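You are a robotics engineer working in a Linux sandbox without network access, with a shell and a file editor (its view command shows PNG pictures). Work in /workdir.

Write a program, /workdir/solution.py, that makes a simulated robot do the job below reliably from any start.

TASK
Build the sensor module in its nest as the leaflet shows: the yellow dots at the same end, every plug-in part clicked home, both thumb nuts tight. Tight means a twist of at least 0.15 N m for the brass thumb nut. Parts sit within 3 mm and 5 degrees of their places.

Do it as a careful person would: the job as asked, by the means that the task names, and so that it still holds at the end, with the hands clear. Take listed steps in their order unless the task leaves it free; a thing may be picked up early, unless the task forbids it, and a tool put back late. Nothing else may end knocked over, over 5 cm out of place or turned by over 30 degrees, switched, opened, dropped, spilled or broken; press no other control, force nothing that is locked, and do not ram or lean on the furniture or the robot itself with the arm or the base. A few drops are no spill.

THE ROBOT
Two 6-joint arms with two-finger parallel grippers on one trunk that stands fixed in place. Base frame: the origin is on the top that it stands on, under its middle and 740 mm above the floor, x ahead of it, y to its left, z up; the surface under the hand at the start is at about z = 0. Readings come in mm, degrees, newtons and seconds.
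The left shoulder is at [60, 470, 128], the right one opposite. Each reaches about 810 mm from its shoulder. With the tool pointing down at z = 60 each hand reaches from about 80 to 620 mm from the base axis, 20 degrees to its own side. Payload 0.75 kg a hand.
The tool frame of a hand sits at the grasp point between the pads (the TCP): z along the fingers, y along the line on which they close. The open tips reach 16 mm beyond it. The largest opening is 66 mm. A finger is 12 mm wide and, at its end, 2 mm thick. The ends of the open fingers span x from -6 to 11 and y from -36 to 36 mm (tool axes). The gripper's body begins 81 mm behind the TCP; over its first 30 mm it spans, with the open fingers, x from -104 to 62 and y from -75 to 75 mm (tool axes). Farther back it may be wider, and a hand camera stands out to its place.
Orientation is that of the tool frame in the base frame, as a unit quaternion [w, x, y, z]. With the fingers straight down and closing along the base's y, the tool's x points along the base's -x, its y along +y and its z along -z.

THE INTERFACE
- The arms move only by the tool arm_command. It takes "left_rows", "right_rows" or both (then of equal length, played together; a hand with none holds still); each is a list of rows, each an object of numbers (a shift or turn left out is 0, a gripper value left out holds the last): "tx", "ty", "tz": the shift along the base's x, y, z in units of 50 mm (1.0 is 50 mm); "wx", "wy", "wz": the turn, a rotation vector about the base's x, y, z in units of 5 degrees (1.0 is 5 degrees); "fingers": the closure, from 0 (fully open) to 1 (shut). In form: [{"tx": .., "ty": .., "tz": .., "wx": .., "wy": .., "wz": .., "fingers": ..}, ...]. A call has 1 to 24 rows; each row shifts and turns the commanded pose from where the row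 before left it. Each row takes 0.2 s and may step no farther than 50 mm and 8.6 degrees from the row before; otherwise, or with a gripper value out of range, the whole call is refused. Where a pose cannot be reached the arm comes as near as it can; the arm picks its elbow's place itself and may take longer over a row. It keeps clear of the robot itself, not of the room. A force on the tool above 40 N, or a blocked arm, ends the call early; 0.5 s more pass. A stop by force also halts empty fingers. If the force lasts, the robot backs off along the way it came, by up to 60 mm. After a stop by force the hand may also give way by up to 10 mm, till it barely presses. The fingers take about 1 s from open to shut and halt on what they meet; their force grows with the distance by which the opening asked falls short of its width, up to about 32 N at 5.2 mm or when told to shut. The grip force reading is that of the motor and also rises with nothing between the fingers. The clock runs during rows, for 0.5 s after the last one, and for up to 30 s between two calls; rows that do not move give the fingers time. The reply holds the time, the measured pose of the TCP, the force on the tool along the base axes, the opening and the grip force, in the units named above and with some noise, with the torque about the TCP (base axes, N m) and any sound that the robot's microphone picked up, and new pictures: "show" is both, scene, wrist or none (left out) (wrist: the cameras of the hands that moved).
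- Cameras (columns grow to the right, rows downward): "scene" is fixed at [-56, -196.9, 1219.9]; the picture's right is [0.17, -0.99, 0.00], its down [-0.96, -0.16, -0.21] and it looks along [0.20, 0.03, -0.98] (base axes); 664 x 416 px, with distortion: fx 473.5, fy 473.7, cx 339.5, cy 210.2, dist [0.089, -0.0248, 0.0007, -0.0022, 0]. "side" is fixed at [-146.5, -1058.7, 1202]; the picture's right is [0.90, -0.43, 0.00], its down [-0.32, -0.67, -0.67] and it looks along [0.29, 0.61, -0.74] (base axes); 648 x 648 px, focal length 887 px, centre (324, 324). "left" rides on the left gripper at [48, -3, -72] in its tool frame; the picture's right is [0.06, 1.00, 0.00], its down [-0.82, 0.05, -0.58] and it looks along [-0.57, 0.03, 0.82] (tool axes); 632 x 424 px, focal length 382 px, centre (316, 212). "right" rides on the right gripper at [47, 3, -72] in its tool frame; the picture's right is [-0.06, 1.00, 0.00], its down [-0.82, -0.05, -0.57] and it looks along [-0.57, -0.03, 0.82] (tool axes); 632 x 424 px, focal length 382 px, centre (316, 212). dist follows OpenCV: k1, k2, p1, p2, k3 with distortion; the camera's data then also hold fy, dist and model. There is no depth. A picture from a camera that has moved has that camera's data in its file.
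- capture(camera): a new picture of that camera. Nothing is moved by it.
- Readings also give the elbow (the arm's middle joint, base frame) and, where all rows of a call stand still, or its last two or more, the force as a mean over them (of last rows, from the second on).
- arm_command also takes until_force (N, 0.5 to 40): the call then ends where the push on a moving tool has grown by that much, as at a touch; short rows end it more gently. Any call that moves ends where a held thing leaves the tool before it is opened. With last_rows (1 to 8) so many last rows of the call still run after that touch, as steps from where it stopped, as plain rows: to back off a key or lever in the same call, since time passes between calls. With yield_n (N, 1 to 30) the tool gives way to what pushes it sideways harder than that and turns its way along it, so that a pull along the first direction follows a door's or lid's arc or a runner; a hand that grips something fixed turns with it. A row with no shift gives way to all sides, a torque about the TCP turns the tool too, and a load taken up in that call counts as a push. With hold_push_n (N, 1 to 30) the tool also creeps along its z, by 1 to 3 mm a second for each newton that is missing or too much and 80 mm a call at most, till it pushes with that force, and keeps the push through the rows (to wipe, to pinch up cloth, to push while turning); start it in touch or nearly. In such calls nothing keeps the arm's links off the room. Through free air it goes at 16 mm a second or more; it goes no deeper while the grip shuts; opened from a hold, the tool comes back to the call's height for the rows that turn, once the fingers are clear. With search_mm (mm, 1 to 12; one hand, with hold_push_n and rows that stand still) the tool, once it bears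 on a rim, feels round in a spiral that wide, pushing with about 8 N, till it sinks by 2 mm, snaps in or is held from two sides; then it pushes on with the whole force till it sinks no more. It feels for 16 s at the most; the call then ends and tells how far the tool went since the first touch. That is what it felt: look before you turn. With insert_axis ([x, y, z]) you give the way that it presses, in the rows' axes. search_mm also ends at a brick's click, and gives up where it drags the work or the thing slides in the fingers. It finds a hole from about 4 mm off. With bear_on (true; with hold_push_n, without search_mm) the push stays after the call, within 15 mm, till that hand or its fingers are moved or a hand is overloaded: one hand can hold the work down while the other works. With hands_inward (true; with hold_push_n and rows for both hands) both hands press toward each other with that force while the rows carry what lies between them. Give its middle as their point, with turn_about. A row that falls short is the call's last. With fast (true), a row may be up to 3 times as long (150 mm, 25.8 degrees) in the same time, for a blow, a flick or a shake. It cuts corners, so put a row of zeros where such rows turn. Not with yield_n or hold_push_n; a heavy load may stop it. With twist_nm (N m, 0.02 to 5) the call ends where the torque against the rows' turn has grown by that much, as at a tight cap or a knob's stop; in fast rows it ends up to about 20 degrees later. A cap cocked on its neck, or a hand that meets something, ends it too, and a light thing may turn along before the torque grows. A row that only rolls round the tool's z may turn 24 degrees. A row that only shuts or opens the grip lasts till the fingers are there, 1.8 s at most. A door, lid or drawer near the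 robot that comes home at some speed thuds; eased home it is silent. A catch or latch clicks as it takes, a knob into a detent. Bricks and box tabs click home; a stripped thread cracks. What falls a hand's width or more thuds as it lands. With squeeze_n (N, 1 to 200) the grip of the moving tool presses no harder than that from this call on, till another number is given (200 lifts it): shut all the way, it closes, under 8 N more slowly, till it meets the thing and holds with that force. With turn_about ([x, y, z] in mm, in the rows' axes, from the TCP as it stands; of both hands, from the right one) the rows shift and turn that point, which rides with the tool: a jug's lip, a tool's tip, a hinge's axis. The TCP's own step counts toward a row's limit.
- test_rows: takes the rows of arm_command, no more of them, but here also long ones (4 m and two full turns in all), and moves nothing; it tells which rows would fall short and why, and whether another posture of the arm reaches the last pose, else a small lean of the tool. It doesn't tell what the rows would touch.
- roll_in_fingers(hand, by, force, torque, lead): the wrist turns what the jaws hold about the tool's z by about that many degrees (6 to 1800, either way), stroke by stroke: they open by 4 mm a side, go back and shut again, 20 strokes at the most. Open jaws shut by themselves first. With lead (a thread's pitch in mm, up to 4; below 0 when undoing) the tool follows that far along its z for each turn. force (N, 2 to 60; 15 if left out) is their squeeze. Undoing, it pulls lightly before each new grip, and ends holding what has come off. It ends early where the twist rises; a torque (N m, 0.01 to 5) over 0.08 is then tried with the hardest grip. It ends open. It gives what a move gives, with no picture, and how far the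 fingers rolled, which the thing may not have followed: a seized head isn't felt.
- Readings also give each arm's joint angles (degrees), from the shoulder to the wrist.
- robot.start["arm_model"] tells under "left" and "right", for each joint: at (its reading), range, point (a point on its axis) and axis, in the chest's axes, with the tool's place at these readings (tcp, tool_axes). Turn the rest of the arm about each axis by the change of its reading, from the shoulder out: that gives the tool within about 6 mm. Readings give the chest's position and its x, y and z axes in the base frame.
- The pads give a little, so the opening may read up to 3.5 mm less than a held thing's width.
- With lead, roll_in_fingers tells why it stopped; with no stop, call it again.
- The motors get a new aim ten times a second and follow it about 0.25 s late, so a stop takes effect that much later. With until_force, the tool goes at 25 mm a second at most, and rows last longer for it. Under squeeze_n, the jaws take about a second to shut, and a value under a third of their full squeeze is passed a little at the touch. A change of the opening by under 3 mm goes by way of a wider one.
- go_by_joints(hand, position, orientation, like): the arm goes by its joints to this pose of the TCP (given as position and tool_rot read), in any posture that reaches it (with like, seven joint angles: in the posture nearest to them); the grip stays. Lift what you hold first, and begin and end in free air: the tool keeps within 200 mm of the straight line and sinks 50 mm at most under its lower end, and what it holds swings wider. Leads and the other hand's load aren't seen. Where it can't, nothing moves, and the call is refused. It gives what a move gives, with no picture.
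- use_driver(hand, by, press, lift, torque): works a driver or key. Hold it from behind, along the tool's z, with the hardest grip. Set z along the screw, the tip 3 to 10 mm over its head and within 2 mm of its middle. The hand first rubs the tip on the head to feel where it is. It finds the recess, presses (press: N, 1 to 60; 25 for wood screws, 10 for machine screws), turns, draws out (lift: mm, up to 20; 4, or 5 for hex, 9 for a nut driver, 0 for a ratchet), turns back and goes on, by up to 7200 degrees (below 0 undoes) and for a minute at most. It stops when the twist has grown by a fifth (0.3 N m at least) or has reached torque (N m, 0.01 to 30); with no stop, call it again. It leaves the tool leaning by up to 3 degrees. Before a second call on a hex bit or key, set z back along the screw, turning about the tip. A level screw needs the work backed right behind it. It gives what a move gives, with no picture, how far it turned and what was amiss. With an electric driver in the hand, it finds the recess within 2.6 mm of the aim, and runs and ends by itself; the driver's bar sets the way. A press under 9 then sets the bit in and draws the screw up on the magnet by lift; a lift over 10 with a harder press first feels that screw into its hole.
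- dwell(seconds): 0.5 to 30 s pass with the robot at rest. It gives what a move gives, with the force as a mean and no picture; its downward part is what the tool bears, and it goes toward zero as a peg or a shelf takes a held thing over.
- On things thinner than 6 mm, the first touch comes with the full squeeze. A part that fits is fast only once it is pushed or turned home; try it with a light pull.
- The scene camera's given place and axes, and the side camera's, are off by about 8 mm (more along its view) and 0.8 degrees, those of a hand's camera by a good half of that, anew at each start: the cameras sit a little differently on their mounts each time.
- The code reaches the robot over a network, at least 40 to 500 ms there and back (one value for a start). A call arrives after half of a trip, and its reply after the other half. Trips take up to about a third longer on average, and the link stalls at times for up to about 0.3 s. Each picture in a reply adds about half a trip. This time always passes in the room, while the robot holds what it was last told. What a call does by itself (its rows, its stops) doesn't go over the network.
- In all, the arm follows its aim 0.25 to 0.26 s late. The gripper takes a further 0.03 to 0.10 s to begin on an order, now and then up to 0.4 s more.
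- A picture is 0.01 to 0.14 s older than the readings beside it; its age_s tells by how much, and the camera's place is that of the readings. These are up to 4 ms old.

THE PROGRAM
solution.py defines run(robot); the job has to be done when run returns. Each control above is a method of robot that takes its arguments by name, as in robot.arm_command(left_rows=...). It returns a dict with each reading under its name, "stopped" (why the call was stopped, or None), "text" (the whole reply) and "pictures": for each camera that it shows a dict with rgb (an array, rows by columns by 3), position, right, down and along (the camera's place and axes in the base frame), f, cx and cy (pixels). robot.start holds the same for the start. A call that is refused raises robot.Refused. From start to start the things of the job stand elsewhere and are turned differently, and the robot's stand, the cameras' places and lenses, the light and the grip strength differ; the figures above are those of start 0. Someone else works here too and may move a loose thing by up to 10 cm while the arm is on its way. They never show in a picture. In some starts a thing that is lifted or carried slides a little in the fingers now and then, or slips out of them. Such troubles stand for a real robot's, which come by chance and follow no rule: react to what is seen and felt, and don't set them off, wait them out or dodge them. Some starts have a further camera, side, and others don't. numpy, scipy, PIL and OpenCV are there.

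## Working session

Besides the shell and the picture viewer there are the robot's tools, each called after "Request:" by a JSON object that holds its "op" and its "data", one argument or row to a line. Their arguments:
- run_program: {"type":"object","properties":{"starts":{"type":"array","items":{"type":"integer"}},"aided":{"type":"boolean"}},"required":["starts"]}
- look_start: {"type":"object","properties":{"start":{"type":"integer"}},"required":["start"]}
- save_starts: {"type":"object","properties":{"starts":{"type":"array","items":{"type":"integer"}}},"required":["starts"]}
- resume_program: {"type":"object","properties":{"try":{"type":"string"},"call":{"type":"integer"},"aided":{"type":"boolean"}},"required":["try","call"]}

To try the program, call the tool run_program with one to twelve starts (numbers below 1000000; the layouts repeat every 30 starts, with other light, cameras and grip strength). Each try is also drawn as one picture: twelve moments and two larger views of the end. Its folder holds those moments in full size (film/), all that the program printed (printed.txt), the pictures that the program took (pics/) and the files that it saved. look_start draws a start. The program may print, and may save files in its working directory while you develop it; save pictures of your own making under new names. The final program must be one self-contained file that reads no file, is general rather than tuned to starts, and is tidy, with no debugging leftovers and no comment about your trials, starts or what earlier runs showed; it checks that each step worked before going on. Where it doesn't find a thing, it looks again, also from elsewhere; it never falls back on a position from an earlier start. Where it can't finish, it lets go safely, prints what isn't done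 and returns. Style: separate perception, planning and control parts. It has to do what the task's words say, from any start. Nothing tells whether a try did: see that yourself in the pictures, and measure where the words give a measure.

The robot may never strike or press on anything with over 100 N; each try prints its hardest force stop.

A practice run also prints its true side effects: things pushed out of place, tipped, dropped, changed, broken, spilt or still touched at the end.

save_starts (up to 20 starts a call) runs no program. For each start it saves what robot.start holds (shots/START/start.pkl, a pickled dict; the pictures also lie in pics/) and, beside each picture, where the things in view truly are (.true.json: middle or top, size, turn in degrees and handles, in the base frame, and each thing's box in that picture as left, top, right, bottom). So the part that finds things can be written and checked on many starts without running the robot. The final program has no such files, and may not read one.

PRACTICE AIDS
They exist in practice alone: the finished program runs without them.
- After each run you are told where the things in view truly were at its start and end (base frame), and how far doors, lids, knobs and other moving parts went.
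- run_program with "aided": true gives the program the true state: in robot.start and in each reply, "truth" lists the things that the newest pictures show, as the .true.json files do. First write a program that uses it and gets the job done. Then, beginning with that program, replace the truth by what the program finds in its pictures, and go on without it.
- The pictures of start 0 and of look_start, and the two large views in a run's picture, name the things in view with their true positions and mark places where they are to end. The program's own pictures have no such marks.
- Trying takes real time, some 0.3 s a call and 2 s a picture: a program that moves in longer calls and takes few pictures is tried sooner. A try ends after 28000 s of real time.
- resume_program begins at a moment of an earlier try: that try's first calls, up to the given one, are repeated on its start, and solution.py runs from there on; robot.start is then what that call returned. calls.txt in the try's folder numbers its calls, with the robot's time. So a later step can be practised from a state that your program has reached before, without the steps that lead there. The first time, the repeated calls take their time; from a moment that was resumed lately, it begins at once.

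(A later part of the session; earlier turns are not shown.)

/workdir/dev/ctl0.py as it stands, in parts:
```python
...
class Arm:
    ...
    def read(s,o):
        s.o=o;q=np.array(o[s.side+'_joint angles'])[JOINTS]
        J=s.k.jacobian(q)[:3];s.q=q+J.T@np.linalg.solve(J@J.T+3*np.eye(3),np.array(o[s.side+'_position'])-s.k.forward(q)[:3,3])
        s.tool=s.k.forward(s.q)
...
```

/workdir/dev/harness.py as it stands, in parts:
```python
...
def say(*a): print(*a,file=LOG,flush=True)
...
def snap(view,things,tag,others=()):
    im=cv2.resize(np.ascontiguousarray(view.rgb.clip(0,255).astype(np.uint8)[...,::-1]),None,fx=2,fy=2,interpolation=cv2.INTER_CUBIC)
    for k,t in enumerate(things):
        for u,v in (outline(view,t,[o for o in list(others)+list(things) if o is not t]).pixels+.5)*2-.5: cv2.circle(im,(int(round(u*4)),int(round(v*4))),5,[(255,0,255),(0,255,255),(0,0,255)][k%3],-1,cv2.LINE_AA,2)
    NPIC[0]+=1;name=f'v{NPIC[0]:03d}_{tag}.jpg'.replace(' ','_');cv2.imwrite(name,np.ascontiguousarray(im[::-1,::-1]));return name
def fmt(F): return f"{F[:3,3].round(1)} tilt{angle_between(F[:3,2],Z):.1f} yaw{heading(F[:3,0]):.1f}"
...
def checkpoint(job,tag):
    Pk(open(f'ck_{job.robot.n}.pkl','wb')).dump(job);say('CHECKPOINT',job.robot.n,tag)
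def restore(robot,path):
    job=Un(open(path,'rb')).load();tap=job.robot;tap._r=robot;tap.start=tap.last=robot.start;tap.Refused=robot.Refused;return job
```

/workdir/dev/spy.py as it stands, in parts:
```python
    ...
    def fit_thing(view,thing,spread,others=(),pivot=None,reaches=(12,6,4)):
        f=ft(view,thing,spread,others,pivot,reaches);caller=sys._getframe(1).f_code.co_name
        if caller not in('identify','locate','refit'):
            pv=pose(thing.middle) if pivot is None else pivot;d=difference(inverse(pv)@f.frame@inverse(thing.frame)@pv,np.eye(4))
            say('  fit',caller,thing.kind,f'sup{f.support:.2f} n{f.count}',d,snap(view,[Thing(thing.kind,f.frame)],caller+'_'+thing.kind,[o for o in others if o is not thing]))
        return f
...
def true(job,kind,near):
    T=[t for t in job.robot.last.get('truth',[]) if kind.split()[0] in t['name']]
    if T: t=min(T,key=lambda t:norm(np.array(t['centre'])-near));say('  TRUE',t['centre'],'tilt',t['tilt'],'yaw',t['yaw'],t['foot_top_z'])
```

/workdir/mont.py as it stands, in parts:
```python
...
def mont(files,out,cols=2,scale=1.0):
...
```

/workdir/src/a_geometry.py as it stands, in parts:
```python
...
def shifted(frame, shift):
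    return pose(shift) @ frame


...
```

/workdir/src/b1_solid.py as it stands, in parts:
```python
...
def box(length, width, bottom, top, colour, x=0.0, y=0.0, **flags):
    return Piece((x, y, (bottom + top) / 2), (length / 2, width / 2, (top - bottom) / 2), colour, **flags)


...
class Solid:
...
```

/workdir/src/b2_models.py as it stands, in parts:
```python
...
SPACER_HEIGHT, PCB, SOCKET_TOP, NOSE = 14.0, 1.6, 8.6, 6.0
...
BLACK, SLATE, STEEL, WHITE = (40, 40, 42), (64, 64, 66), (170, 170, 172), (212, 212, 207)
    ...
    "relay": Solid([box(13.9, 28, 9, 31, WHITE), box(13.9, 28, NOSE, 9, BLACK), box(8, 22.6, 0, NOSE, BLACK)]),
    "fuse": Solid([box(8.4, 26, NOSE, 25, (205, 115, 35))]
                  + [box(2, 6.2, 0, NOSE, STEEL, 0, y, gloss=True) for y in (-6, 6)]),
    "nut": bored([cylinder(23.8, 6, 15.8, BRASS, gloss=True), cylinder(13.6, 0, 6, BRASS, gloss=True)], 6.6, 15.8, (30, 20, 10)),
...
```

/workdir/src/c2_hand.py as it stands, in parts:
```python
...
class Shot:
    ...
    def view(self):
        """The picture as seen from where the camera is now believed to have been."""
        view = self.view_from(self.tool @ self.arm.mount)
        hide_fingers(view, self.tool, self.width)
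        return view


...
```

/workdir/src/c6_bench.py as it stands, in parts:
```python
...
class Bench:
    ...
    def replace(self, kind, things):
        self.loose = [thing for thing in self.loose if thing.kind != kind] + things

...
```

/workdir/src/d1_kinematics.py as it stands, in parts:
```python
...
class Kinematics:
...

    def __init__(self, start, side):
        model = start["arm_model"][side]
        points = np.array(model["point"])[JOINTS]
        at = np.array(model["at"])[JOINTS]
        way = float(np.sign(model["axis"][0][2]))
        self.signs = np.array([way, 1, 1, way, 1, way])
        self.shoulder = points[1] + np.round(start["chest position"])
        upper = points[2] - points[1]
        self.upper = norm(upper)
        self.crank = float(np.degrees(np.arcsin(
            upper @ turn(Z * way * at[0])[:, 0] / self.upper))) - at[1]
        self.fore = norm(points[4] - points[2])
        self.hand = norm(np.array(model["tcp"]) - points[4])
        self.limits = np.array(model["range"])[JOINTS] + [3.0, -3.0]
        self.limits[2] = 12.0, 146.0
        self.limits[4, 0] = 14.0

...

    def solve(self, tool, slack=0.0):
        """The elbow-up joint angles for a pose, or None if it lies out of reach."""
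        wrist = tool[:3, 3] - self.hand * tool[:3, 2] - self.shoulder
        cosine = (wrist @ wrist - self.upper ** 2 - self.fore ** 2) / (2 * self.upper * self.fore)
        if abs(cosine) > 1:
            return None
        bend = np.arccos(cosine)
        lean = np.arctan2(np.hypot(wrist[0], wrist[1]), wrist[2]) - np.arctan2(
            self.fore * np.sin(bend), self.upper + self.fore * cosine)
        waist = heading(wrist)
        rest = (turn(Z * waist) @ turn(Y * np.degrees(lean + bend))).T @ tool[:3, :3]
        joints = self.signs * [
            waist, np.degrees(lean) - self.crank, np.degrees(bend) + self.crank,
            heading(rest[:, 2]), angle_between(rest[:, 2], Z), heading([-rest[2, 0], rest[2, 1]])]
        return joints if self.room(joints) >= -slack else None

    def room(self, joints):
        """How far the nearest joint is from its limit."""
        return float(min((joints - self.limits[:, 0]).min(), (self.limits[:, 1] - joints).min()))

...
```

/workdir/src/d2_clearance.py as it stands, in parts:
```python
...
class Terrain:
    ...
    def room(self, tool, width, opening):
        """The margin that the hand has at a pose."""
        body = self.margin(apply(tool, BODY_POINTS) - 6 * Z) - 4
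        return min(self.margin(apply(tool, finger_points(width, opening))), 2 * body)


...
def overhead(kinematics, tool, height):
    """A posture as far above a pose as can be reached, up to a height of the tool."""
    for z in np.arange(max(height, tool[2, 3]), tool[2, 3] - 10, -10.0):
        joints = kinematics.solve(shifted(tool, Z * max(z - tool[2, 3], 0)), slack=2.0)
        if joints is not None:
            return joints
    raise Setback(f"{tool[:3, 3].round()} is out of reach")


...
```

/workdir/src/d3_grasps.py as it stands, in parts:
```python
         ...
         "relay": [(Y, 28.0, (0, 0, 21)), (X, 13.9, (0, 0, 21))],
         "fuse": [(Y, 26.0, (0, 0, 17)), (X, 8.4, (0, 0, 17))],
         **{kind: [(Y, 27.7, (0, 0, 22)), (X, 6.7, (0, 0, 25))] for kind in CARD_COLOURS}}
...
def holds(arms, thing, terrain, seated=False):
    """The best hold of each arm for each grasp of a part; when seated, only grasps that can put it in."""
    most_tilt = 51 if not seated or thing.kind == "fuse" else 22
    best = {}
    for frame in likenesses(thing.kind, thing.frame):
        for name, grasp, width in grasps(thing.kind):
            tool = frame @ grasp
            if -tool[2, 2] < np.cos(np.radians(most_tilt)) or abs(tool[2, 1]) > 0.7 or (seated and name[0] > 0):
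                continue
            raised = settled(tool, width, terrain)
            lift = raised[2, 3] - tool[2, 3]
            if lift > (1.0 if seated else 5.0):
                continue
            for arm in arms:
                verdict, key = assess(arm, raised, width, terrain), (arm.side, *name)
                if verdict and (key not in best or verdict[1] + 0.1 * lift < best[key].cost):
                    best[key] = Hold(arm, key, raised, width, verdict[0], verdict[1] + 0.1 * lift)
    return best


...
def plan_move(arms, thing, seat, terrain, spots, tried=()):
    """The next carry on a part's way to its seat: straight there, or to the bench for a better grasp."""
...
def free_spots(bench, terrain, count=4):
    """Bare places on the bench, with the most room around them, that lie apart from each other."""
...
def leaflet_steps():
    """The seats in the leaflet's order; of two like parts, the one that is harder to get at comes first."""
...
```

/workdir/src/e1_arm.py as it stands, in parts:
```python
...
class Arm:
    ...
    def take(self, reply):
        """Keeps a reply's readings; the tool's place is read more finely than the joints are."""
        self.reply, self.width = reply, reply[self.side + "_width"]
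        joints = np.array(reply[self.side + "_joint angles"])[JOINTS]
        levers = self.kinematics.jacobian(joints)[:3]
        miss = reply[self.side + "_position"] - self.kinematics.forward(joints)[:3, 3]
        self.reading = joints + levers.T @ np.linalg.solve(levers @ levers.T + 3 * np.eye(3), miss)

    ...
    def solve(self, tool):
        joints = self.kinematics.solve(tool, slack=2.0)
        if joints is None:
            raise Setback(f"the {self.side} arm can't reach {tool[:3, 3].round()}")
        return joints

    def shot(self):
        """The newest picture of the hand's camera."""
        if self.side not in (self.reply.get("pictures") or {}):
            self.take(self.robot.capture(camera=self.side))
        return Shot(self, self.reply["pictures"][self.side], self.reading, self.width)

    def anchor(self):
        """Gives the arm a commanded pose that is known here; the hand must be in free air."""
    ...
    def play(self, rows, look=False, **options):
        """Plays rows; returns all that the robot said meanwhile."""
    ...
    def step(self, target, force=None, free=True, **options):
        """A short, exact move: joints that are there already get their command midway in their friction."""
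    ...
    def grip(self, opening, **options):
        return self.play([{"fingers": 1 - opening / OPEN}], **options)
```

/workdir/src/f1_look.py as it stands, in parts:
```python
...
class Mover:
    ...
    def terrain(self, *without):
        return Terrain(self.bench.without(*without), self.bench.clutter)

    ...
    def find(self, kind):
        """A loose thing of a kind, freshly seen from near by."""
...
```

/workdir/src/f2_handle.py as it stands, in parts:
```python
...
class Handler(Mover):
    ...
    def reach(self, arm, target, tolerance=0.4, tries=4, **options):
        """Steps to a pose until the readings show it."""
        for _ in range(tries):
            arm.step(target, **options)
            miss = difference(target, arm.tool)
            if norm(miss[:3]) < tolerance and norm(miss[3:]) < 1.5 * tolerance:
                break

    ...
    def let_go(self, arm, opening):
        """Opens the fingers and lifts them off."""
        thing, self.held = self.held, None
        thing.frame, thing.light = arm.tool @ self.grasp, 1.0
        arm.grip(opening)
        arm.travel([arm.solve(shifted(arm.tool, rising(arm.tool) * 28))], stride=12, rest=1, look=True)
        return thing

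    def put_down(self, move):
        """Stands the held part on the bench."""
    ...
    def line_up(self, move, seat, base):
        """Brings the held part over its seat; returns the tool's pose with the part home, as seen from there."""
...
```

```bash
cd /workdir && cat mk.sh dev/harness.py dev/spy.py dev/exp_a.py dev/lg.py dev/lib.py truth.py mont.py; cat dev/resume.txt
```

```text
#!/bin/bash
cd /workdir; python3 - "$@" <<'P'
import sys,glob
parts=[open(f).read().rstrip('\n') for f in sorted(glob.glob('src/*.py'))+sys.argv[1:]]
open('solution.py','w').write('\n\n\n'.join(parts)+'\n')
compile(open('solution.py').read(),'s','exec')
P
# ---- development harness (not part of the final program)
import pickle,time,os,sys,traceback
np.set_printoptions(suppress=True,linewidth=200,precision=2)
LOG=open('log.txt','w')
def say(*a): print(*a,file=LOG,flush=True)
class Tap:
    def __init__(s,robot,n=0): s._r=robot;s.start=robot.start;s.Refused=robot.Refused;s.n=n;s.last=robot.start
    def __getstate__(s): return {'n':s.n}
    def __setstate__(s,d): s.__dict__.update(d)
    def __getattr__(s,n):
        if n.startswith('_'): raise AttributeError(n)
        f=getattr(s._r,n)
        def g(**k):
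            s.n+=1;o=f(**k);s.last=o;side=k.get('hand') or k.get('camera') or ('left' if 'left_rows' in k else 'right')
            if side not in('left','right'): side='left'
            rows=k.get(side+'_rows',[]);extra=' '.join(l for l in o['text'].split('\n') if l and not any(l.startswith(p) for p in('left joints allow','right joints allow','clock','left_','right_','chest','Pict','pict','truth')))[:260]
            say(f"#{s.n} t{o['clock']:.1f} {n[:6]} {side[0]} r{len(rows)}",{a:b for a,b in k.items() if a not in('left_rows','right_rows','show','hand','position','orientation','like','camera')} or '',np.array(o[side+'_position']).round(1),'w',o[side+'_width'],'F',np.array(o[side+'_contact_force']).round(0),o['stopped'] or '',extra)
            return o
        return g
NPIC=[0]
def snap(view,things,tag,others=()):
    im=cv2.resize(np.ascontiguousarray(view.rgb.clip(0,255).astype(np.uint8)[...,::-1]),None,fx=2,fy=2,interpolation=cv2.INTER_CUBIC)
    for k,t in enumerate(things):
        for u,v in (outline(view,t,[o for o in list(others)+list(things) if o is not t]).pixels+.5)*2-.5: cv2.circle(im,(int(round(u*4)),int(round(v*4))),5,[(255,0,255),(0,255,255),(0,0,255)][k%3],-1,cv2.LINE_AA,2)
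    NPIC[0]+=1;name=f'v{NPIC[0]:03d}_{tag}.jpg'.replace(' ','_');cv2.imwrite(name,np.ascontiguousarray(im[::-1,::-1]));return name
def fmt(F): return f"{F[:3,3].round(1)} tilt{angle_between(F[:3,2],Z):.1f} yaw{heading(F[:3,0]):.1f}"
class Pk(pickle.Pickler):
    def persistent_id(s,o): return o.__name__ if isinstance(o,type) and globals().get(o.__name__) is o and o.__module__==Tap.__module__ else None
class Un(pickle.Unpickler):
    def persistent_load(s,n): return globals()[n]
def checkpoint(job,tag):
    Pk(open(f'ck_{job.robot.n}.pkl','wb')).dump(job);say('CHECKPOINT',job.robot.n,tag)
def restore(robot,path):
    job=Un(open(path,'rb')).load();tap=job.robot;tap._r=robot;tap.start=tap.last=robot.start;tap.Refused=robot.Refused;return job
def _spy():
    g=globals();ft=g['fit_thing'];depth=[0]
    def fit_thing(view,thing,spread,others=(),pivot=None,reaches=(12,6,4)):
        f=ft(view,thing,spread,others,pivot,reaches);caller=sys._getframe(1).f_code.co_name
        if caller not in('identify','locate','refit'):
            pv=pose(thing.middle) if pivot is None else pivot;d=difference(inverse(pv)@f.frame@inverse(thing.frame)@pv,np.eye(4))
            say('  fit',caller,thing.kind,f'sup{f.support:.2f} n{f.count}',d,snap(view,[Thing(thing.kind,f.frame)],caller+'_'+thing.kind,[o for o in others if o is not thing]))
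        return f
    g['fit_thing']=fit_thing;rf=g['refit']
    def refit(view,thing,others,*a):
        f=rf(view,thing,others,*a);say('  refit',thing.kind,f'sup{f.support:.2f} n{f.count}',Thing(thing.kind,f.frame).middle-thing.middle,fmt(f.frame),snap(view,[Thing(thing.kind,f.frame)],'refit_'+thing.kind,others));return f
    g['refit']=refit;st=Arm.step
    def step(s,target,*a,**k):
        t=st(s,target,*a,**k);say('     miss',difference(s.tool,target));return t
    Arm.step=step;pm=g['plan_move']
    def plan_move(*a,**k):
        t=time.process_time();m=pm(*a,**k);say('  plan',m.take.key,'final' if m.final else fmt(m.goal),f'cost{m.take.cost:.1f}+{m.give.cost:.1f} open{m.take.opening:.0f},{m.give.opening:.0f} tilt{angle_between(m.take.tool[:3,2],-Z):.0f},{angle_between(m.give.tool[:3,2],-Z):.0f} cpu{time.process_time()-t:.1f}');return m
    g['plan_move']=plan_move
_spy()
def true(job,kind,near):
    T=[t for t in job.robot.last.get('truth',[]) if kind.split()[0] in t['name']]
    if T: t=min(T,key=lambda t:norm(np.array(t['centre'])-near));say('  TRUE',t['centre'],'tilt',t['tilt'],'yaw',t['yaw'],t['foot_top_z'])
import os
def finish(m,move,seat,base):
    b=m.bench;goal=base.frame@seat.frame
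    arm=move.give.arm;tool=m.line_up(move,seat,base);tool=m.slide_in(arm,tool,seat.entry)
    arm.step(shifted(tool,-Z*1.0),free=False)
    if seat.on=='board':
        for F in (3,6,9,12,16,20):
            t=arm.step(shifted(tool,(arm.tool-tool)[:3,3]*[1,1,0]),force=-Z*F,free=False)
            if 'click' in t: break
        arm.step(arm.tool,free=False)
    thing=m.let_go(arm,move.give.opening);thing.frame=goal;b.built.append(thing);true(m,thing.kind,thing.middle)
    fit_thing(arm.shot().view(),thing,(2,2,3,2,2,2),b.things)
def one(m,seat):
    b=m.bench;base=b.nest if seat.on=='nest' else [t for t in b.built if t.kind=='board'][0];goal=base.frame@seat.frame;thing=None
    for k in range(6):
        thing=thing or m.find(seat.kind);say('  inspected',thing.kind,fmt(thing.frame),round(thing.doubt,2));true(m,thing.kind,thing.middle)
        T=m.terrain(thing);move=plan_move(m.arms,thing,goal,T,free_spots(b,T))
        try: m.take(thing,move.take)
        except Setback as e:
            say('SETBACK',e);thing=None
            if m.held or 'seen' not in str(e): raise
            continue
        true(m,thing.kind,thing.middle)
        if move.final: break
        thing=m.put_down(move)
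    finish(m,move,seat,base)
def run(robot):
    if robot.start['clock']>0:
        r=open('/workdir/dev/resume.txt').read().split();k=[x for x in r if x.split('/')[0].split('_')[1]==os.getcwd().split('_')[-1]];m=restore(robot,'/workdir/runs/'+k[-1])
    else: m=Handler(Tap(robot));m.survey();m.done=0;checkpoint(m,'survey')
    try:
        for seat in leaflet_steps()[m.done:13]:
            say('=====',seat.kind);one(m,seat);m.done+=1;checkpoint(m,seat.kind)
    except Exception as e: say(traceback.format_exc());print(repr(e))
    print('done',m.done)
import sys,re
# lg.py run from_regex nlines [skip-th match]
L=open(f'/workdir/runs/{sys.argv[1]}/log.txt').read().split('\n');idx=[i for i,l in enumerate(L) if re.search(sys.argv[2],l)];i=idx[int(sys.argv[4]) if len(sys.argv)>4 else 0];out=[]
for l in L[i:]:
    l=re.sub(r'\s+',' ',l).replace('np.int64','').replace('arm_co ','').replace('[ ','[').replace(' ]',']').strip()
    if l.startswith('miss') and out: out[-1]+=' m'+' '.join(f'{float(x):.1f}' for x in l[6:-1].split()[:3]);continue
    if l.startswith(('File','~','^')) or not l: continue
    out.append(re.sub(r' v(\d+)_\S+jpg',r' v\1',l)[:230])
print('\n'.join(out[:int(sys.argv[3])]))
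import sys,glob,pickle,time
sys.path.insert(0,'/workdir');sys.path.insert(0,'/workdir/dev')
for _f in sorted(glob.glob('/workdir/src/*.py')): exec(compile(open(_f).read(),_f,'exec'))
from data import *
from mont import mont
np.set_printoptions(suppress=True,linewidth=200,precision=2)
def qR(q): return Rotation.from_quat(np.roll(q,-1)).as_matrix()
def camframe(p): return pose(p['position'],Rotation.from_matrix(np.array([p['right'],p['down'],p['along']]).T).as_matrix())
def toolpose(o,side): return pose(o[side+'_position'],qR(o[side+'_tool_rot']))
def draw(view,lines,scale=2,crop=None,flip=True):
    im=cv2.resize(np.ascontiguousarray(view.rgb[...,::-1]),None,fx=scale,fy=scale,interpolation=cv2.INTER_CUBIC)
    for k,px in enumerate(lines):
        for u,v in (px+.5)*scale-.5: cv2.circle(im,(int(round(u*4)),int(round(v*4))),4,[(255,0,255),(0,255,255),(0,0,255)][k%3],-1,cv2.LINE_AA,2)
    if crop:
        c=np.concatenate(lines).mean(0)*scale if len(crop)==2 else np.array(crop[2:])*scale
        x=int(np.clip(c[0]-crop[0]/2,0,im.shape[1]-crop[0]));y=int(np.clip(c[1]-crop[1]/2,0,im.shape[0]-crop[1]));im=im[y:y+crop[1],x:x+crop[0]]
    return np.ascontiguousarray(im[::-1,::-1]) if flip else im
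import json,glob
def truth(i):
    out=[]
    for c in ['scene','side','left','right']:
        try: d=json.load(open(f'/workdir/shots/{i}/pics/000_{c}.true.json'))
        except Exception: continue
        for t in d['things']:
            if not any(o['name']==t['name'] and o['centre']==t['centre'] for o in out): out.append(t)
    return out
if __name__=='__main__':
    for i in range(30):
        T=truth(i)
        print('start',i,len(T))
        s=''
        for t in sorted(T,key=lambda t:t['name']):
            c=t['centre']
            s+=f" {t['name'].split()[0][:4]}{t['name'].split()[-1][:3]}({c[0]:.0f},{c[1]:.0f},{c[2]:.0f} y{t['yaw']:.0f} t{t['tilt']})"
        print(s)
import sys,cv2,numpy as np,os
def mont(files,out,cols=2,scale=1.0):
    ims=[cv2.imread(f) if isinstance(f,str) else f for f in files]
    ims=[cv2.resize(i,None,fx=scale,fy=scale,interpolation=cv2.INTER_AREA if scale<1 else cv2.INTER_CUBIC) for i in ims]
    H=max(i.shape[0] for i in ims);W=max(i.shape[1] for i in ims)
    rows=(len(ims)+cols-1)//cols
    c=np.zeros((H*rows,W*cols,3),np.uint8)
    for j,im in enumerate(ims):
        y,x=(j//cols)*H,(j%cols)*W
        c[y:y+im.shape[0],x:x+im.shape[1]]=im
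        if isinstance(files[j],str): cv2.putText(c,os.path.basename(files[j])[:-4],(x+4,y+14),0,0.45,(0,255,255),1)
    cv2.imwrite(out,c)
if __name__=='__main__':
    mont(sys.argv[4:],sys.argv[1],int(sys.argv[2]),float(sys.argv[3]))cat: dev/resume.txt: No such file or directory
```

```bash
cd /workdir && python3 dev/lg.py 015_start4 '===== relay' 90; ls runs/015_start4 | head -80 | tr '\n' ' '; ls start0/pics
```

```text
===== relay
#195 t349.4 l r18 [485.8 493.6 147.9] w 66.1 F [20. 1. 2.]
inspected relay [515.8 471.1 -0.2] tilt0.2 yaw93.1 0.1
TRUE [515.0, 471.0, 16.0] tilt 0 yaw 93.0 [0.0, 31.0]
plan ('left', 0, (0)) final cost0.0+0.4 open42,42 tilt0,0 cpu0.0
#196 t354.2 l r19 [514.3 474.2 59.1] w 41.9 F [4. -1. 6.]
refit relay sup0.65 n169 [0.12 0.34 -0.86] [515.9 471.5 -1.] tilt0.1 yaw93.5 v041
#197 t355.4 l r2 [514. 474.5 51.7] w 41.9 F [4. 1. 6.] m-0.6 0.3 1.6
#198 t356.4 l r2 [513.9 474.6 48.8] w 41.9 F [-9. 1. 3.] m-0.7 0.4 -1.3
#199 t357.4 l r2 [515.6 473.8 31.3] w 41.9 F [3. 0. 6.] m1.0 -0.4 0.1
#200 t358.5 l r2 [514. 475.3 31.] w 41.9 F [18. -1. -3.] m-0.6 1.1 -0.2
#201 t360.0 l r1 [513.8 476. 31.1] w 26.8 F [15. 1. 1.]
#202 t361.4 l r4 [513.9 474.2 60.2] w 26.8 F [-1. 1. -10.]
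fit check_grasp relay sup0.64 n159 [-0.68 0.04 0.49 -0.12 -0.18 -0.15] v042
TRUE [514.0, 469.0, 45.0] tilt 0 yaw 93.0 [29.0, 60.0]
#203 t366.1 l r19 [270.9 17. 94.2] w 26.8 F [2. -4. 5.]
fit check_grasp relay sup0.66 n159 [0.14 -0.03 -0.32 0. -0.33 0.] v043
fit line_up board sup0.48 n395 [-0.89 1.52 0.36 -0.07 0.01 0.04] v044
#204 t367.4 l r2 [268.4 17.4 83.7] w 27.0 F [7. -14. 2.] m-0.5 0.7 -1.5
#205 t368.4 l r2 [268.8 16.9 85.9] w 26.8 F [-7. 11. -6.] m-0.0 0.1 0.7
#206 t369.5 l r2 [268.8 16.8 86.] w 26.8 F [5. -10. 4.] m-0.0 0.0 0.8
#207 t370.5 l r2 [269.2 17. 85.9] w 26.8 F [5. -10. 4.] m0.4 0.3 0.7
#208 t371.6 l r2 [269.1 16.6 81.6] w 26.8 F [2. -3. 8.] m0.3 -0.1 1.9
#209 t372.6 l r2 [269. 16.5 80.9] w 26.8 F [4. -7. 9.] m0.2 -0.2 1.2
#210 t373.6 l r2 [269.3 16.5 79.3] w 26.8 F [4. -7. 12.] m0.3 0.0 3.1
#211 t374.6 l r2 [269.5 16.5 79.2] w 26.8 F [-6. 13. 4.] m0.2 0.0 2.0
#212 t375.7 l r2 [269.4 16.5 78.8] w 26.8 F [-3. 10. 7.] m-0.1 -0.0 1.6
#213 t376.7 l r2 [269.2 16.7 76.1] w 26.8 F [-3. 7. 8.] heard: snap m-0.2 0.2 -1.1
#214 t377.9 l r2 [268.9 17.2 76.2] w 26.8 F [8. -16. 7.] m-0.3 0.5 -1.1
#215 t379.0 l r2 [268.8 17.5 76.1] w 26.8 F [10. -22. 11.] m-0.1 0.3 -1.1
#216 t380.0 l r2 [268.7 17.5 75.9] w 26.8 F [-3. 9. 15.] m-0.1 -0.0 -1.3
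#217 t381.0 l r2 [268.8 17.5 76.2] w 26.8 F [-3. 11. -4.] m0.1 0.0 0.3
#218 t382.1 l r1 [268.8 16.7 76.2] w 41.9 F [3. -7. 1.]
#219 t383.7 l r5 [268.1 17.3 103.3] w 41.9 F [-0. 2. -10.]
TRUE [268.0, 11.0, 61.0] tilt 1 yaw 90.0 [45.0, 76.0]
fit finish relay sup0.70 n171 [-0.82 1.83 -0.19 -0.81 -0.22 -0.44] v045
CHECKPOINT 219 relay
===== fuse
#220 t386.9 l r12 [376. 361. 142.8] w 65.9 F [14. -5. 2.]
inspected fuse [353.6 378.9 12.1] tilt89.9 yaw113.9 0.18
TRUE [352.0, 392.0, 13.0] tilt 90 yaw 86.0 [8.0, 17.0]
plan ('left', 0, (42)) final cost4.2+3.8 open40,40 tilt48,42 cpu0.0
#221 t392.9 l r24 [345.1 393.7 120.3] w 40.0 F [14. 1. -2.]
#222 t395.2 l r8 [348.3 400.6 47.7] w 40.0 F [1. -1. 5.]
refit fuse sup0.52 n118 [1.42 0.12 0.04] [355. 379. 12.1] tilt90.0 yaw-178.1 v046
#223 t396.4 l r2 [350.1 400.2 41.4] w 40.0 F [-11. -0. 4.] m-1.1 -0.1 1.5
#224 t397.4 l r2 [351. 400. 40.7] w 40.0 F [-10. -0. 4.] m-0.1 -0.3 0.7
#225 t398.5 l r2 [351.2 400.2 26.4] w 40.0 F [3. 1. 6.] m0.0 -0.1 0.3
#226 t399.5 l r1 [351.3 400. 26.1] w 25.0 F [3. 0. 6.]
#227 t401.1 l r5 [350.2 399.8 54.9] w 24.8 F [-2. -0. -11.]
fit check_grasp fuse sup0.57 n76 [-0.41 0.06 -0.2 0.14 -0.83 -0.26] v047
TRUE [351.0, 391.0, 41.0] tilt 90 yaw -140.0 [37.0, 46.0]
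#228 t406.8 l r24 [282.9 60.1 122.] w 24.8 F [-8. 11. -0.]
#229 t408.4 l r5 [268.4 42.5 85.9] w 24.8 F [2. -3. 6.]
fit check_grasp fuse sup0.54 n78 [0.9 -0.05 -1.68 0.08 1.24 0.17] v048
fit line_up board sup0.49 n364 [0.03 1.06 0.77 -0.33 0.12 0.16] v049
#230 t409.6 l r2 [268. 43.5 74.8] w 24.8 F [2. -2. 6.] m-0.6 0.1 1.2
#231 t410.7 l r2 [267.8 43.6 73.6] w 24.8 F [-7. 12. 2.] m-0.9 0.2 -0.0
#232 t411.7 l r2 [268. 43.1 73.6] w 24.8 F [2. -1. 6.] m-0.7 -0.3 -0.0
#233 t412.7 l r2 [268.7 43.3 73.2] w 24.8 F [1. -1. 0.] m0.0 -0.1 -0.4
#234 t413.8 l r2 [269.5 43.1 71.9] w 24.8 F [2. -3. 8.] m0.9 -0.3 3.8
#235 t414.8 l r2 [269.5 43. 71.4] w 24.8 F [3. -3. 9.] m0.9 -0.4 3.3
#236 t415.8 l r2 [269. 43.7 71.4] w 24.8 F [0. -2. -9.] m0.3 0.3 -2.2
#237 t416.9 l r2 [268.1 43.5 72.2] w 24.8 F [-2. 1. -9.] m-0.5 0.1 -1.4
#238 t417.9 l r2 [269.5 43.3 73.6] w 24.8 F [8. -8. -6.] m0.8 -0.1 0.0
#239 t418.9 l r2 [268.3 43.2 73.6] w 24.8 F [6. -12. -5.] m-0.3 -0.2 -0.0
#240 t419.9 l r2 [269.1 42.5 71.9] w 24.8 F [2. -0. 8.] m0.5 -0.9 3.8
#241 t421.0 l r2 [269.3 42.1 71.3] w 24.8 F [3. -0. 7.] m0.7 -1.3 3.2
#242 t422.0 l r2 [268. 43.6 72.4] w 24.8 F [8. -13. -8.] m-0.2 -0.6 -1.2
#243 t423.1 l r2 [267.4 43.6 73.9] w 24.8 F [5. -13. -6.] m-0.8 -0.6 0.3
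#244 t424.2 l r2 [269.1 45.2 74.3] w 25.0 F [0. -4. -2.] m0.9 1.0 0.7
#245 t425.2 l r2 [269.7 45. 74.6] w 24.8 F [-7. 10. 0.] m1.5 0.8 1.0
#246 t426.3 l r2 [268.5 43.7 72.2] w 24.8 F [1. 0. 8.] m0.3 -0.5 4.1
#247 t427.3 l r2 [268.5 43.5 71.8] w 24.8 F [4. -2. 7.] m0.3 -0.7 3.7
#248 t428.3 l r2 [268.5 43.8 72.7] w 24.8 F [0. 1. -10.] m0.3 1.1 -0.9
#249 t429.4 l r2 [268.4 43.3 73.3] w 24.8 F [2. 2. -2.] m0.2 0.7 -0.3
#250 t430.4 l r2 [268.5 42.6 73.3] w 24.8 F [8. -7. -1.] m0.3 -0.0 -0.3
#251 t431.4 l r2 [268. 42.9 73.] w 24.8 F [-3. 1. -4.] m-0.2 0.3 -0.6
#252 t432.4 l r2 [268.8 42.1 71.9] w 24.8 F [2. -0. 8.] m0.6 -0.5 3.8
#253 t433.5 l r2 [268.8 42. 71.7] w 24.8 F [4. -1. 8.] m0.6 -0.6 3.6
#254 t434.5 l r2 [268.9 43.2 73.2] w 24.8 F [-1. -2. -10.] m-0.6 -0.2 -0.4
#255 t435.5 l r2 [268.4 43.4 74.2] w 24.8 F [-6. 5. -6.] m-1.1 0.0 0.6
#256 t436.6 l r2 [269.9 42.8 74.3] w 24.8 F [3. -1. 3.] m0.3 -0.6 0.7
#257 t437.6 l r2 [269.6 42.9 74.4] w 24.8 F [4. -8. -1.] m0.1 -0.5 0.8
#258 t438.6 l r2 [269.5 42.2 71.8] w 24.8 F [2. 0. 8.] m-0.0 -1.2 3.7
#259 t439.7 l r2 [269.4 42.3 71.4] w 24.8 F [-4. 6. 4.] m-0.1 -1.1 3.3
#260 t440.7 l r2 [268.3 43.5 72.9] w 24.8 F [9. -12. -5.] m0.6 0.1 -0.7
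#261 t441.7 l r2 [268.2 43.5 73.6] w 24.8 F [-1. -2. -8.] m0.5 0.1 -0.0
#262 t442.8 l r2 [268.1 43.3 74.1] w 24.8 F [-6. 8. 2.] m0.4 -0.1 0.5
#263 t443.8 l r2 [267. 43.5 74.] w 24.8 F [-4. 4. 1.] m-0.7 0.1 0.4
calls.txt ck_115.pkl ck_141.pkl ck_164.pkl ck_194.pkl ck_219.pkl ck_28.pkl ck_45.pkl ck_61.pkl ck_79.pkl ck_97.pkl film film.png log.txt pics printed.txt solution.py v001_refit_spacer.jpg v002_check_grasp_spacer.jpg v003_check_grasp_spacer.jpg v004_line_up_nest.jpg v005_finish_spacer.jpg v006_refit_spacer.jpg v007_check_grasp_spacer.jpg v008_check_grasp_spacer.jpg v009_line_up_nest.jpg v010_finish_spacer.jpg v011_refit_spacer.jpg v012_check_grasp_spacer.jpg v013_check_grasp_spacer.jpg v014_line_up_nest.jpg v015_finish_spacer.jpg v016_refit_spacer.jpg v017_check_grasp_spacer.jpg v018_check_grasp_spacer.jpg v019_line_up_nest.jpg v020_finish_spacer.jpg v021_refit_board.jpg v022_check_grasp_board.jpg v023_check_grasp_board.jpg v024_line_up_nest.jpg v025_finish_board.jpg v026_refit_red_card.jpg v027_check_grasp_red_card.jpg v028_check_grasp_red_card.jpg v029_line_up_board.jpg v030_finish_red_card.jpg v031_refit_blue_card.jpg v032_check_grasp_blue_card.jpg v033_check_grasp_blue_card.jpg v034_line_up_board.jpg v035_finish_blue_card.jpg v036_refit_yellow_card.jpg v037_check_grasp_yellow_card.jpg v038_check_grasp_yellow_card.jpg v039_line_up_board.jpg v040_finish_yellow_card.jpg v041_refit_relay.jpg v042_check_grasp_relay.jpg v043_check_grasp_relay.jpg v044_line_up_board.jpg v045_finish_relay.jpg v046_refit_fuse.jpg v047_check_grasp_fuse.jpg v048_check_grasp_fuse.jpg v049_line_up_board.jpg 000_left.json
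000_left.png
000_right.json
000_right.png
000_scene.json
000_scene.png
000_side.json
000_side.png
```

View /workdir/start0/pics/000_side.png

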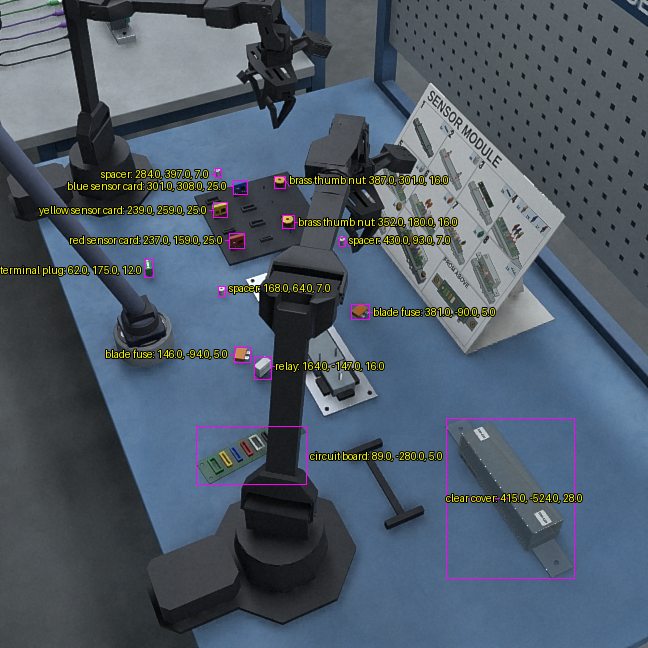

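```bash
cd /workdir && python3 - <<'P'
import cv2,numpy as np,glob
from mont import mont
fs=[glob.glob(f'runs/015_start4/v0{n}_*')[0] for n in (46,47,48,49)]
ims=[cv2.imread(f) for f in fs]
print([i.shape for i in ims])
mont([i[250:750,330:930] for i in ims],'/tmp/m.png',2,1.0)
P
ls runs/015_start4/pics | tail -5; cat shots/4/pics/000_scene.true.json | head -60
```

```text
[(848, 1264, 3), (848, 1264, 3), (848, 1264, 3), (848, 1264, 3)]
260_left.png
266_left.json
266_left.png
268_left.json
268_left.png
{"time_s": 0.0, "things": [{"name": "circuit board", "centre": [44.0, -223.0, 7.0], "size": [180.0, 46.0, 9.0], "yaw": 26.0, "tilt": 2, "foot_top_z": [0.0, 14.0], "box": [377, 270, 401, 333]}, {"name": "clear cover", "centre": [473.0, -395.0, 28.0], "size": [296.0, 58.0, 55.0], "yaw": 0.0, "tilt": 0, "foot_top_z": [0.0, 55.0], "box": [463, 153, 501, 237]}, {"name": "spacer", "centre": [334.0, -41.0, 7.0], "size": [12.0, 11.0, 14.0], "yaw": -155.0, "tilt": 0, "foot_top_z": [0.0, 14.0]}, {"name": "spacer", "centre": [292.0, 520.0, 7.0], "size": [12.0, 11.0, 14.0], "yaw": 117.0, "tilt": 0, "foot_top_z": [0.0, 14.0]}, {"name": "spacer", "centre": [182.0, -21.0, 7.0], "size": [12.0, 11.0, 14.0], "yaw": -134.0, "tilt": 0, "foot_top_z": [0.0, 14.0]}, {"name": "spacer", "centre": [110.0, 50.0, 7.0], "size": [12.0, 11.0, 14.0], "yaw": 40.0, "tilt": 0, "foot_top_z": [0.0, 14.0]}, {"name": "terminal plug", "centre": [131.0, 330.0, 12.0], "size": [13.0, 28.0, 23.0], "yaw": 131.0, "tilt": 0, "foot_top_z": [0.0, 23.0], "box": [226, 209, 233, 220]}, {"name": "blade fuse", "centre": [355.0, 390.0, 13.0], "size": [9.0, 26.0, 25.0], "yaw": 108.0, "tilt": 90, "foot_top_z": [8.0, 17.0], "box": [236, 144, 245, 153]}, {"name": "blade fuse", "centre": [394.0, 132.0, 5.0], "size": [9.0, 26.0, 25.0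], "yaw": 42.0, "tilt": 90, "foot_top_z": [0.0, 9.0], "box": [313, 160, 323, 169]}, {"name": "relay", "centre": [515.0, 471.0, 16.0], "size": [14.0, 28.0, 31.0], "yaw": 93.0, "tilt": 0, "foot_top_z": [0.0, 31.0], "box": [234, 96, 241, 105]}, {"name": "red sensor card", "centre": [240.0, 255.0, 25.0], "size": [7.0, 28.0, 31.0], "yaw": -90.0, "tilt": 0, "foot_top_z": [9.0, 40.0], "box": [262, 185, 267, 196]}, {"name": "blue sensor card", "centre": [300.0, 405.0, 25.0], "size": [7.0, 28.0, 31.0], "yaw": -90.0, "tilt": 0, "foot_top_z": [9.0, 40.0], "box": [225, 155, 232, 165]}, {"name": "yellow sensor card", "centre": [240.0, 355.0, 25.0], "size": [7.0, 28.0, 31.0], "yaw": -90.0, "tilt": 0, "foot_top_z": [9.0, 40.0], "box": [233, 175, 238, 186]}, {"name": "terminal plug", "centre": [161.0, 237.0, 12.0], "size": [13.0, 28.0, 23.0], "yaw": -7.0, "tilt": 0, "foot_top_z": [0.0, 23.0], "box": [256, 211, 266, 220]}, {"name": "brass thumb nut", "centre": [409.0, 363.0, 16.0], "size": [24.0, 24.0, 16.0], "yaw": 61.0, "tilt": 0, "foot_top_z": [8.0, 24.0], "box": [251, 133, 258, 141]}, {"name": "brass thumb nut", "centre": [331.0, 326.0, 16.0], "size": [24.0, 24.0, 16.0], "yaw": -68.0, "tilt": 0, "foot_top_z": [8.0, 24.0], "box": [252, 156, 259, 164]}]}
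```

View /tmp/m.png

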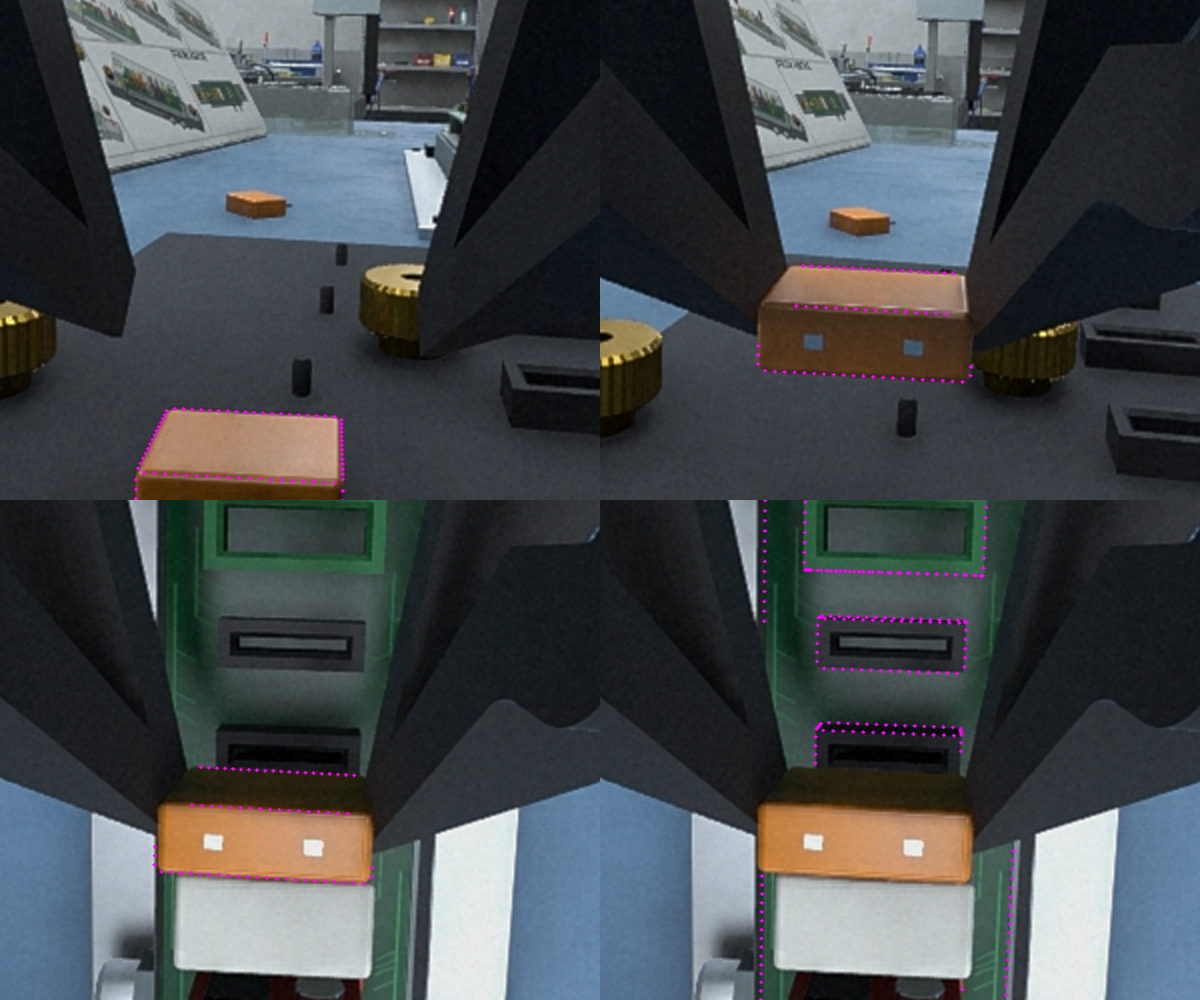

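```bash
cd /workdir && cp -r src bak/src02 && python3 - <<'P'
import re
def sub(f,a,b,n=1):
    s=open(f).read();assert s.count(a)>=1,(f,a);open(f,'w').write(s.replace(a,b) if n==0 else s.replace(a,b,n))
sub('src/b2_models.py','''    "fuse": Solid([box(8.4, 26, NOSE, 25, (205, 115, 35))]
                  + [box(2, 6.2, 0, NOSE, STEEL, 0, y, gloss=True) for y in (-6, 6)]),''','''    "fuse": Solid([box(8.7, 26, NOSE, 25, (205, 115, 35))]
                  + [box(2, 6.2, 0, NOSE, STEEL, 0, y, gloss=True) for y in (-6.1, 6.1)]
                  + [box(2.3, 2.3, 25, 25.05, STEEL, 0, y, gloss=True) for y in (-6.1, 6.1)]),''')
sub('src/d3_grasps.py','(X, 8.4, (0, 0, 17))','(X, 8.7, (0, 0, 17))')
f='src/d1_kinematics.py'
sub(f,'''    def __init__(self, start, side):''','''    RESERVE = np.array([[2, -2], [2, -2], [22, -2], [2, -2], [8, -2], [2, -2]])

    def __init__(self, start, side):''')
sub(f,'''+ [3.0, -3.0]
        self.limits[2] = 12.0, 146.0
        self.limits[4, 0] = 14.0''','''+ [1.0, -1.0]
        self.limits[2] = 11.0, 148.0
        self.limits[4, 0] = 6.0''')
sub(f,'''def solve(self, tool, slack=0.0):
        """The elbow-up joint angles for a pose, or None if it lies out of reach."""''','''def solve(self, tool, reserve=1.0):
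        """The elbow-up joint angles for a pose, or None; plans keep a reserve to the joints' limits."""''')
sub(f,'if self.room(joints) >= -slack else','if self.room(joints, reserve) >= 0 else')
sub(f,'''def room(self, joints):''','''def room(self, joints, reserve=1.0):''')
sub(f,'''        return float(min((joints - self.limits[:, 0]).min(), (self.limits[:, 1] - joints).min()))''','''        low, high = (self.limits + reserve * self.RESERVE).T
        return float(min((joints - low).min(), (high - joints).min()))''')
sub('src/e1_arm.py','solve(tool, slack=2.0)','solve(tool, reserve=0.0)')
sub('src/d2_clearance.py','''    for z in np.arange(max(height, tool[2, 3]), tool[2, 3] - 10, -10.0):
        joints = kinematics.solve(shifted(tool, Z * max(z - tool[2, 3], 0)), slack=2.0)''','''    for z in np.arange(max(height, tool[2, 3]), tool[2, 3] - 10, -10.0):
        joints = kinematics.solve(shifted(tool, Z * max(z - tool[2, 3], 0)), reserve=0.3 * (z > tool[2, 3]))''')
sub('src/d3_grasps.py','thing.kind == "fuse" else 22','thing.kind == "fuse" else 32')
P
cat > dev/exp_b.py <<'P'
import os
def resume(robot):
    r=open('/workdir/dev/resume.txt').read().split();k=[x for x in r if x.split('/')[0].split('_')[1]==os.getcwd().split('_')[-1]]
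    m=restore(robot,'/workdir/runs/'+k[-1])
    for a in m.arms: a.kinematics.limits[2]=11,148;a.kinematics.limits[4,0]=6
    return m
def fetch(m,seat):
    b=m.bench;base=b.nest if seat.on=='nest' else [t for t in b.built if t.kind=='board'][0];goal=base.frame@seat.frame;thing=None
    for k in range(6):
        thing=thing or m.find(seat.kind);say('  inspected',thing.kind,fmt(thing.frame),round(thing.doubt,2));true(m,thing.kind,thing.middle)
        T=m.terrain(thing);move=plan_move(m.arms,thing,goal,T,free_spots(b,T))
        try: m.take(thing,move.take)
        except Setback as e:
            say('SETBACK',e);thing=None
            if m.held or 'seen' not in str(e): raise
            continue
        if move.final: break
        thing=m.put_down(move)
    return move,base,goal
def done(m,move,goal):
    arm=move.give.arm;thing=m.let_go(arm,move.give.opening);thing.frame=goal;m.bench.built.append(thing);true(m,thing.kind,thing.middle)
    fit_thing(arm.shot().view(),thing,(2,2,3,2,2,2),m.bench.things)
def run(robot):
    m=resume(robot)
    try:
        for n,seat in list(enumerate(leaflet_steps()))[m.done:13]:
            say('=====',seat.kind);move,base,goal=fetch(m,seat);arm=move.give.arm
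            tool=m.line_up(move,seat,base);say('home',tool[:3,3])
            thin=goal[:3,0]
            if n==9:
                # light pushes at several offsets
                for off in (3,2,1,0,-1,-2,-3):
                    aim=shifted(tool,thin*off);m.reach(arm,shifted(aim,Z*9),0.35)
                    arm.step(shifted(aim,Z*5),force=-Z*2,free=False);arm.step(shifted(aim,Z*5),force=-Z*3,free=False,look=True)
                    say('   OFF',off,'h',arm.tool[2,3]-tool[2,3],'lat',(arm.tool-tool)[:3,3]@thin);true(m,seat.kind,goal[:3,3]);snap(arm.shot().view(),[],f'off{off}')
                    arm.step(shifted(arm.tool,Z*9),free=False)
            aim=shifted(tool,thin*(2.5 if n%2 else 0));m.reach(arm,shifted(aim,Z*8),0.35)
            o=m.robot.arm_command(**{arm.side+'_rows':[{'tx':0.0}]*3},hold_push_n=12,search_mm=4,insert_axis=[0,0,-1],show='wrist');arm.take(o)
            say('   SEARCH',o['text'][-400:],'h',(arm.tool-tool)[:3,3]);true(m,seat.kind,goal[:3,3])
            thing,m.held=m.held,None;thing.frame=goal;m.bench.built.append(thing);thing.light=1
            arm.grip(move.give.opening);arm.play([{'tz':0.3}]*3,look=True);true(m,seat.kind,goal[:3,3]);fit_thing(arm.shot().view(),thing,(2,2,3,2,2,2),m.bench.things);arm.anchor()
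            m.done+=1;checkpoint(m,seat.kind)
    except Exception as e: say(traceback.format_exc());print(repr(e))
    print('done',m.done)
P
echo 015_start4/ck_219.pkl > dev/resume.txt; ./mk.sh dev/harness.py dev/spy.py dev/exp_b.py; sed -n 215,222p runs/015_start4/calls.txt | cut -c1-200
```

```text
215 379.0 s arm_command
216 380.0 s arm_command
217 381.0 s arm_command
218 382.1 s arm_command
219 383.7 s arm_command
220 386.9 s arm_command
221 392.9 s arm_command
222 395.2 s arm_command
```

Request:
{"op": "resume_program", "data": {
  "try": "015_start4",
  "call": 219,
  "aided": true
}}

```text
start 4: the program ran to its end; ended at 644 s after 133 calls; force stops 0; side effects: none; picture: runs/016_start4/film.png
truly, at the start (base frame, mm): circuit board middle [44.0, -223.0, 7.0], turned 26.0 degrees; clear cover middle [473.0, -395.0, 28.0], turned 0.0 degrees; spacer middle [334.0, -41.0, 7.0], turned -155.0 degrees; spacer middle [292.0, 520.0, 7.0], turned 117.0 degrees; spacer middle [182.0, -21.0, 7.0], turned -134.0 degrees; spacer middle [110.0, 50.0, 7.0], turned 40.0 degrees; terminal plug middle [131.0, 330.0, 12.0], turned 131.0 degrees; blade fuse middle [355.0, 390.0, 13.0], turned 108.0 degrees; blade fuse middle [394.0, 132.0, 5.0], turned 42.0 degrees; relay middle [515.0, 471.0, 16.0], turned 93.0 degrees; red sensor card middle [240.0, 255.0, 25.0], turned -90.0 degrees; blue sensor card middle [300.0, 405.0, 25.0], turned -90.0 degrees; yellow sensor card middle [240.0, 355.0, 25.0], turned -90.0 degrees; terminal plug middle [161.0, 237.0, 12.0], turned -7.0 degrees; brass thumb nut middle [409.0, 363.0, 16.0], turned 61.0 degrees; brass thumb nut middle [331.0, 326.0, 16.0], turned -68.0 degrees
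truly, at the end (base frame, mm): circuit board middle [269.0, 1.0, 47.0], turned -90.0 degrees; clear cover middle [473.0, -395.0, 28.0], turned 0.0 degrees; spacer middle [255.0, 84.0, 35.0], turned -68.0 degrees; spacer middle [285.0, -82.0, 35.0], turned -169.0 degrees; spacer middle [285.0, 83.0, 35.0], turned -70.0 degrees; spacer middle [255.0, -82.0, 35.0], turned 11.0 degrees; terminal plug middle [269.0, -55.0, 57.0], turned -90.0 degrees; blade fuse middle [270.0, 23.0, 57.0], turned -90.0 degrees; blade fuse middle [269.0, 49.0, 58.0], turned -90.0 degrees; relay middle [269.0, 11.0, 61.0], turned 90.0 degrees; red sensor card middle [269.0, -8.0, 61.0], turned 89.0 degrees; blue sensor card middle [269.0, -27.0, 61.0], turned -90.0 degrees; yellow sensor card middle [269.0, -45.0, 61.0], turned -91.0 degrees; terminal plug middle [270.0, 60.0, 62.0], turned 90.0 degrees; brass thumb nut middle [406.0, 364.0, 16.0], turned 60.0 degrees; brass thumb nut middle [327.0, 328.0, 16.0], turned -68.0 degrees
done 13
```

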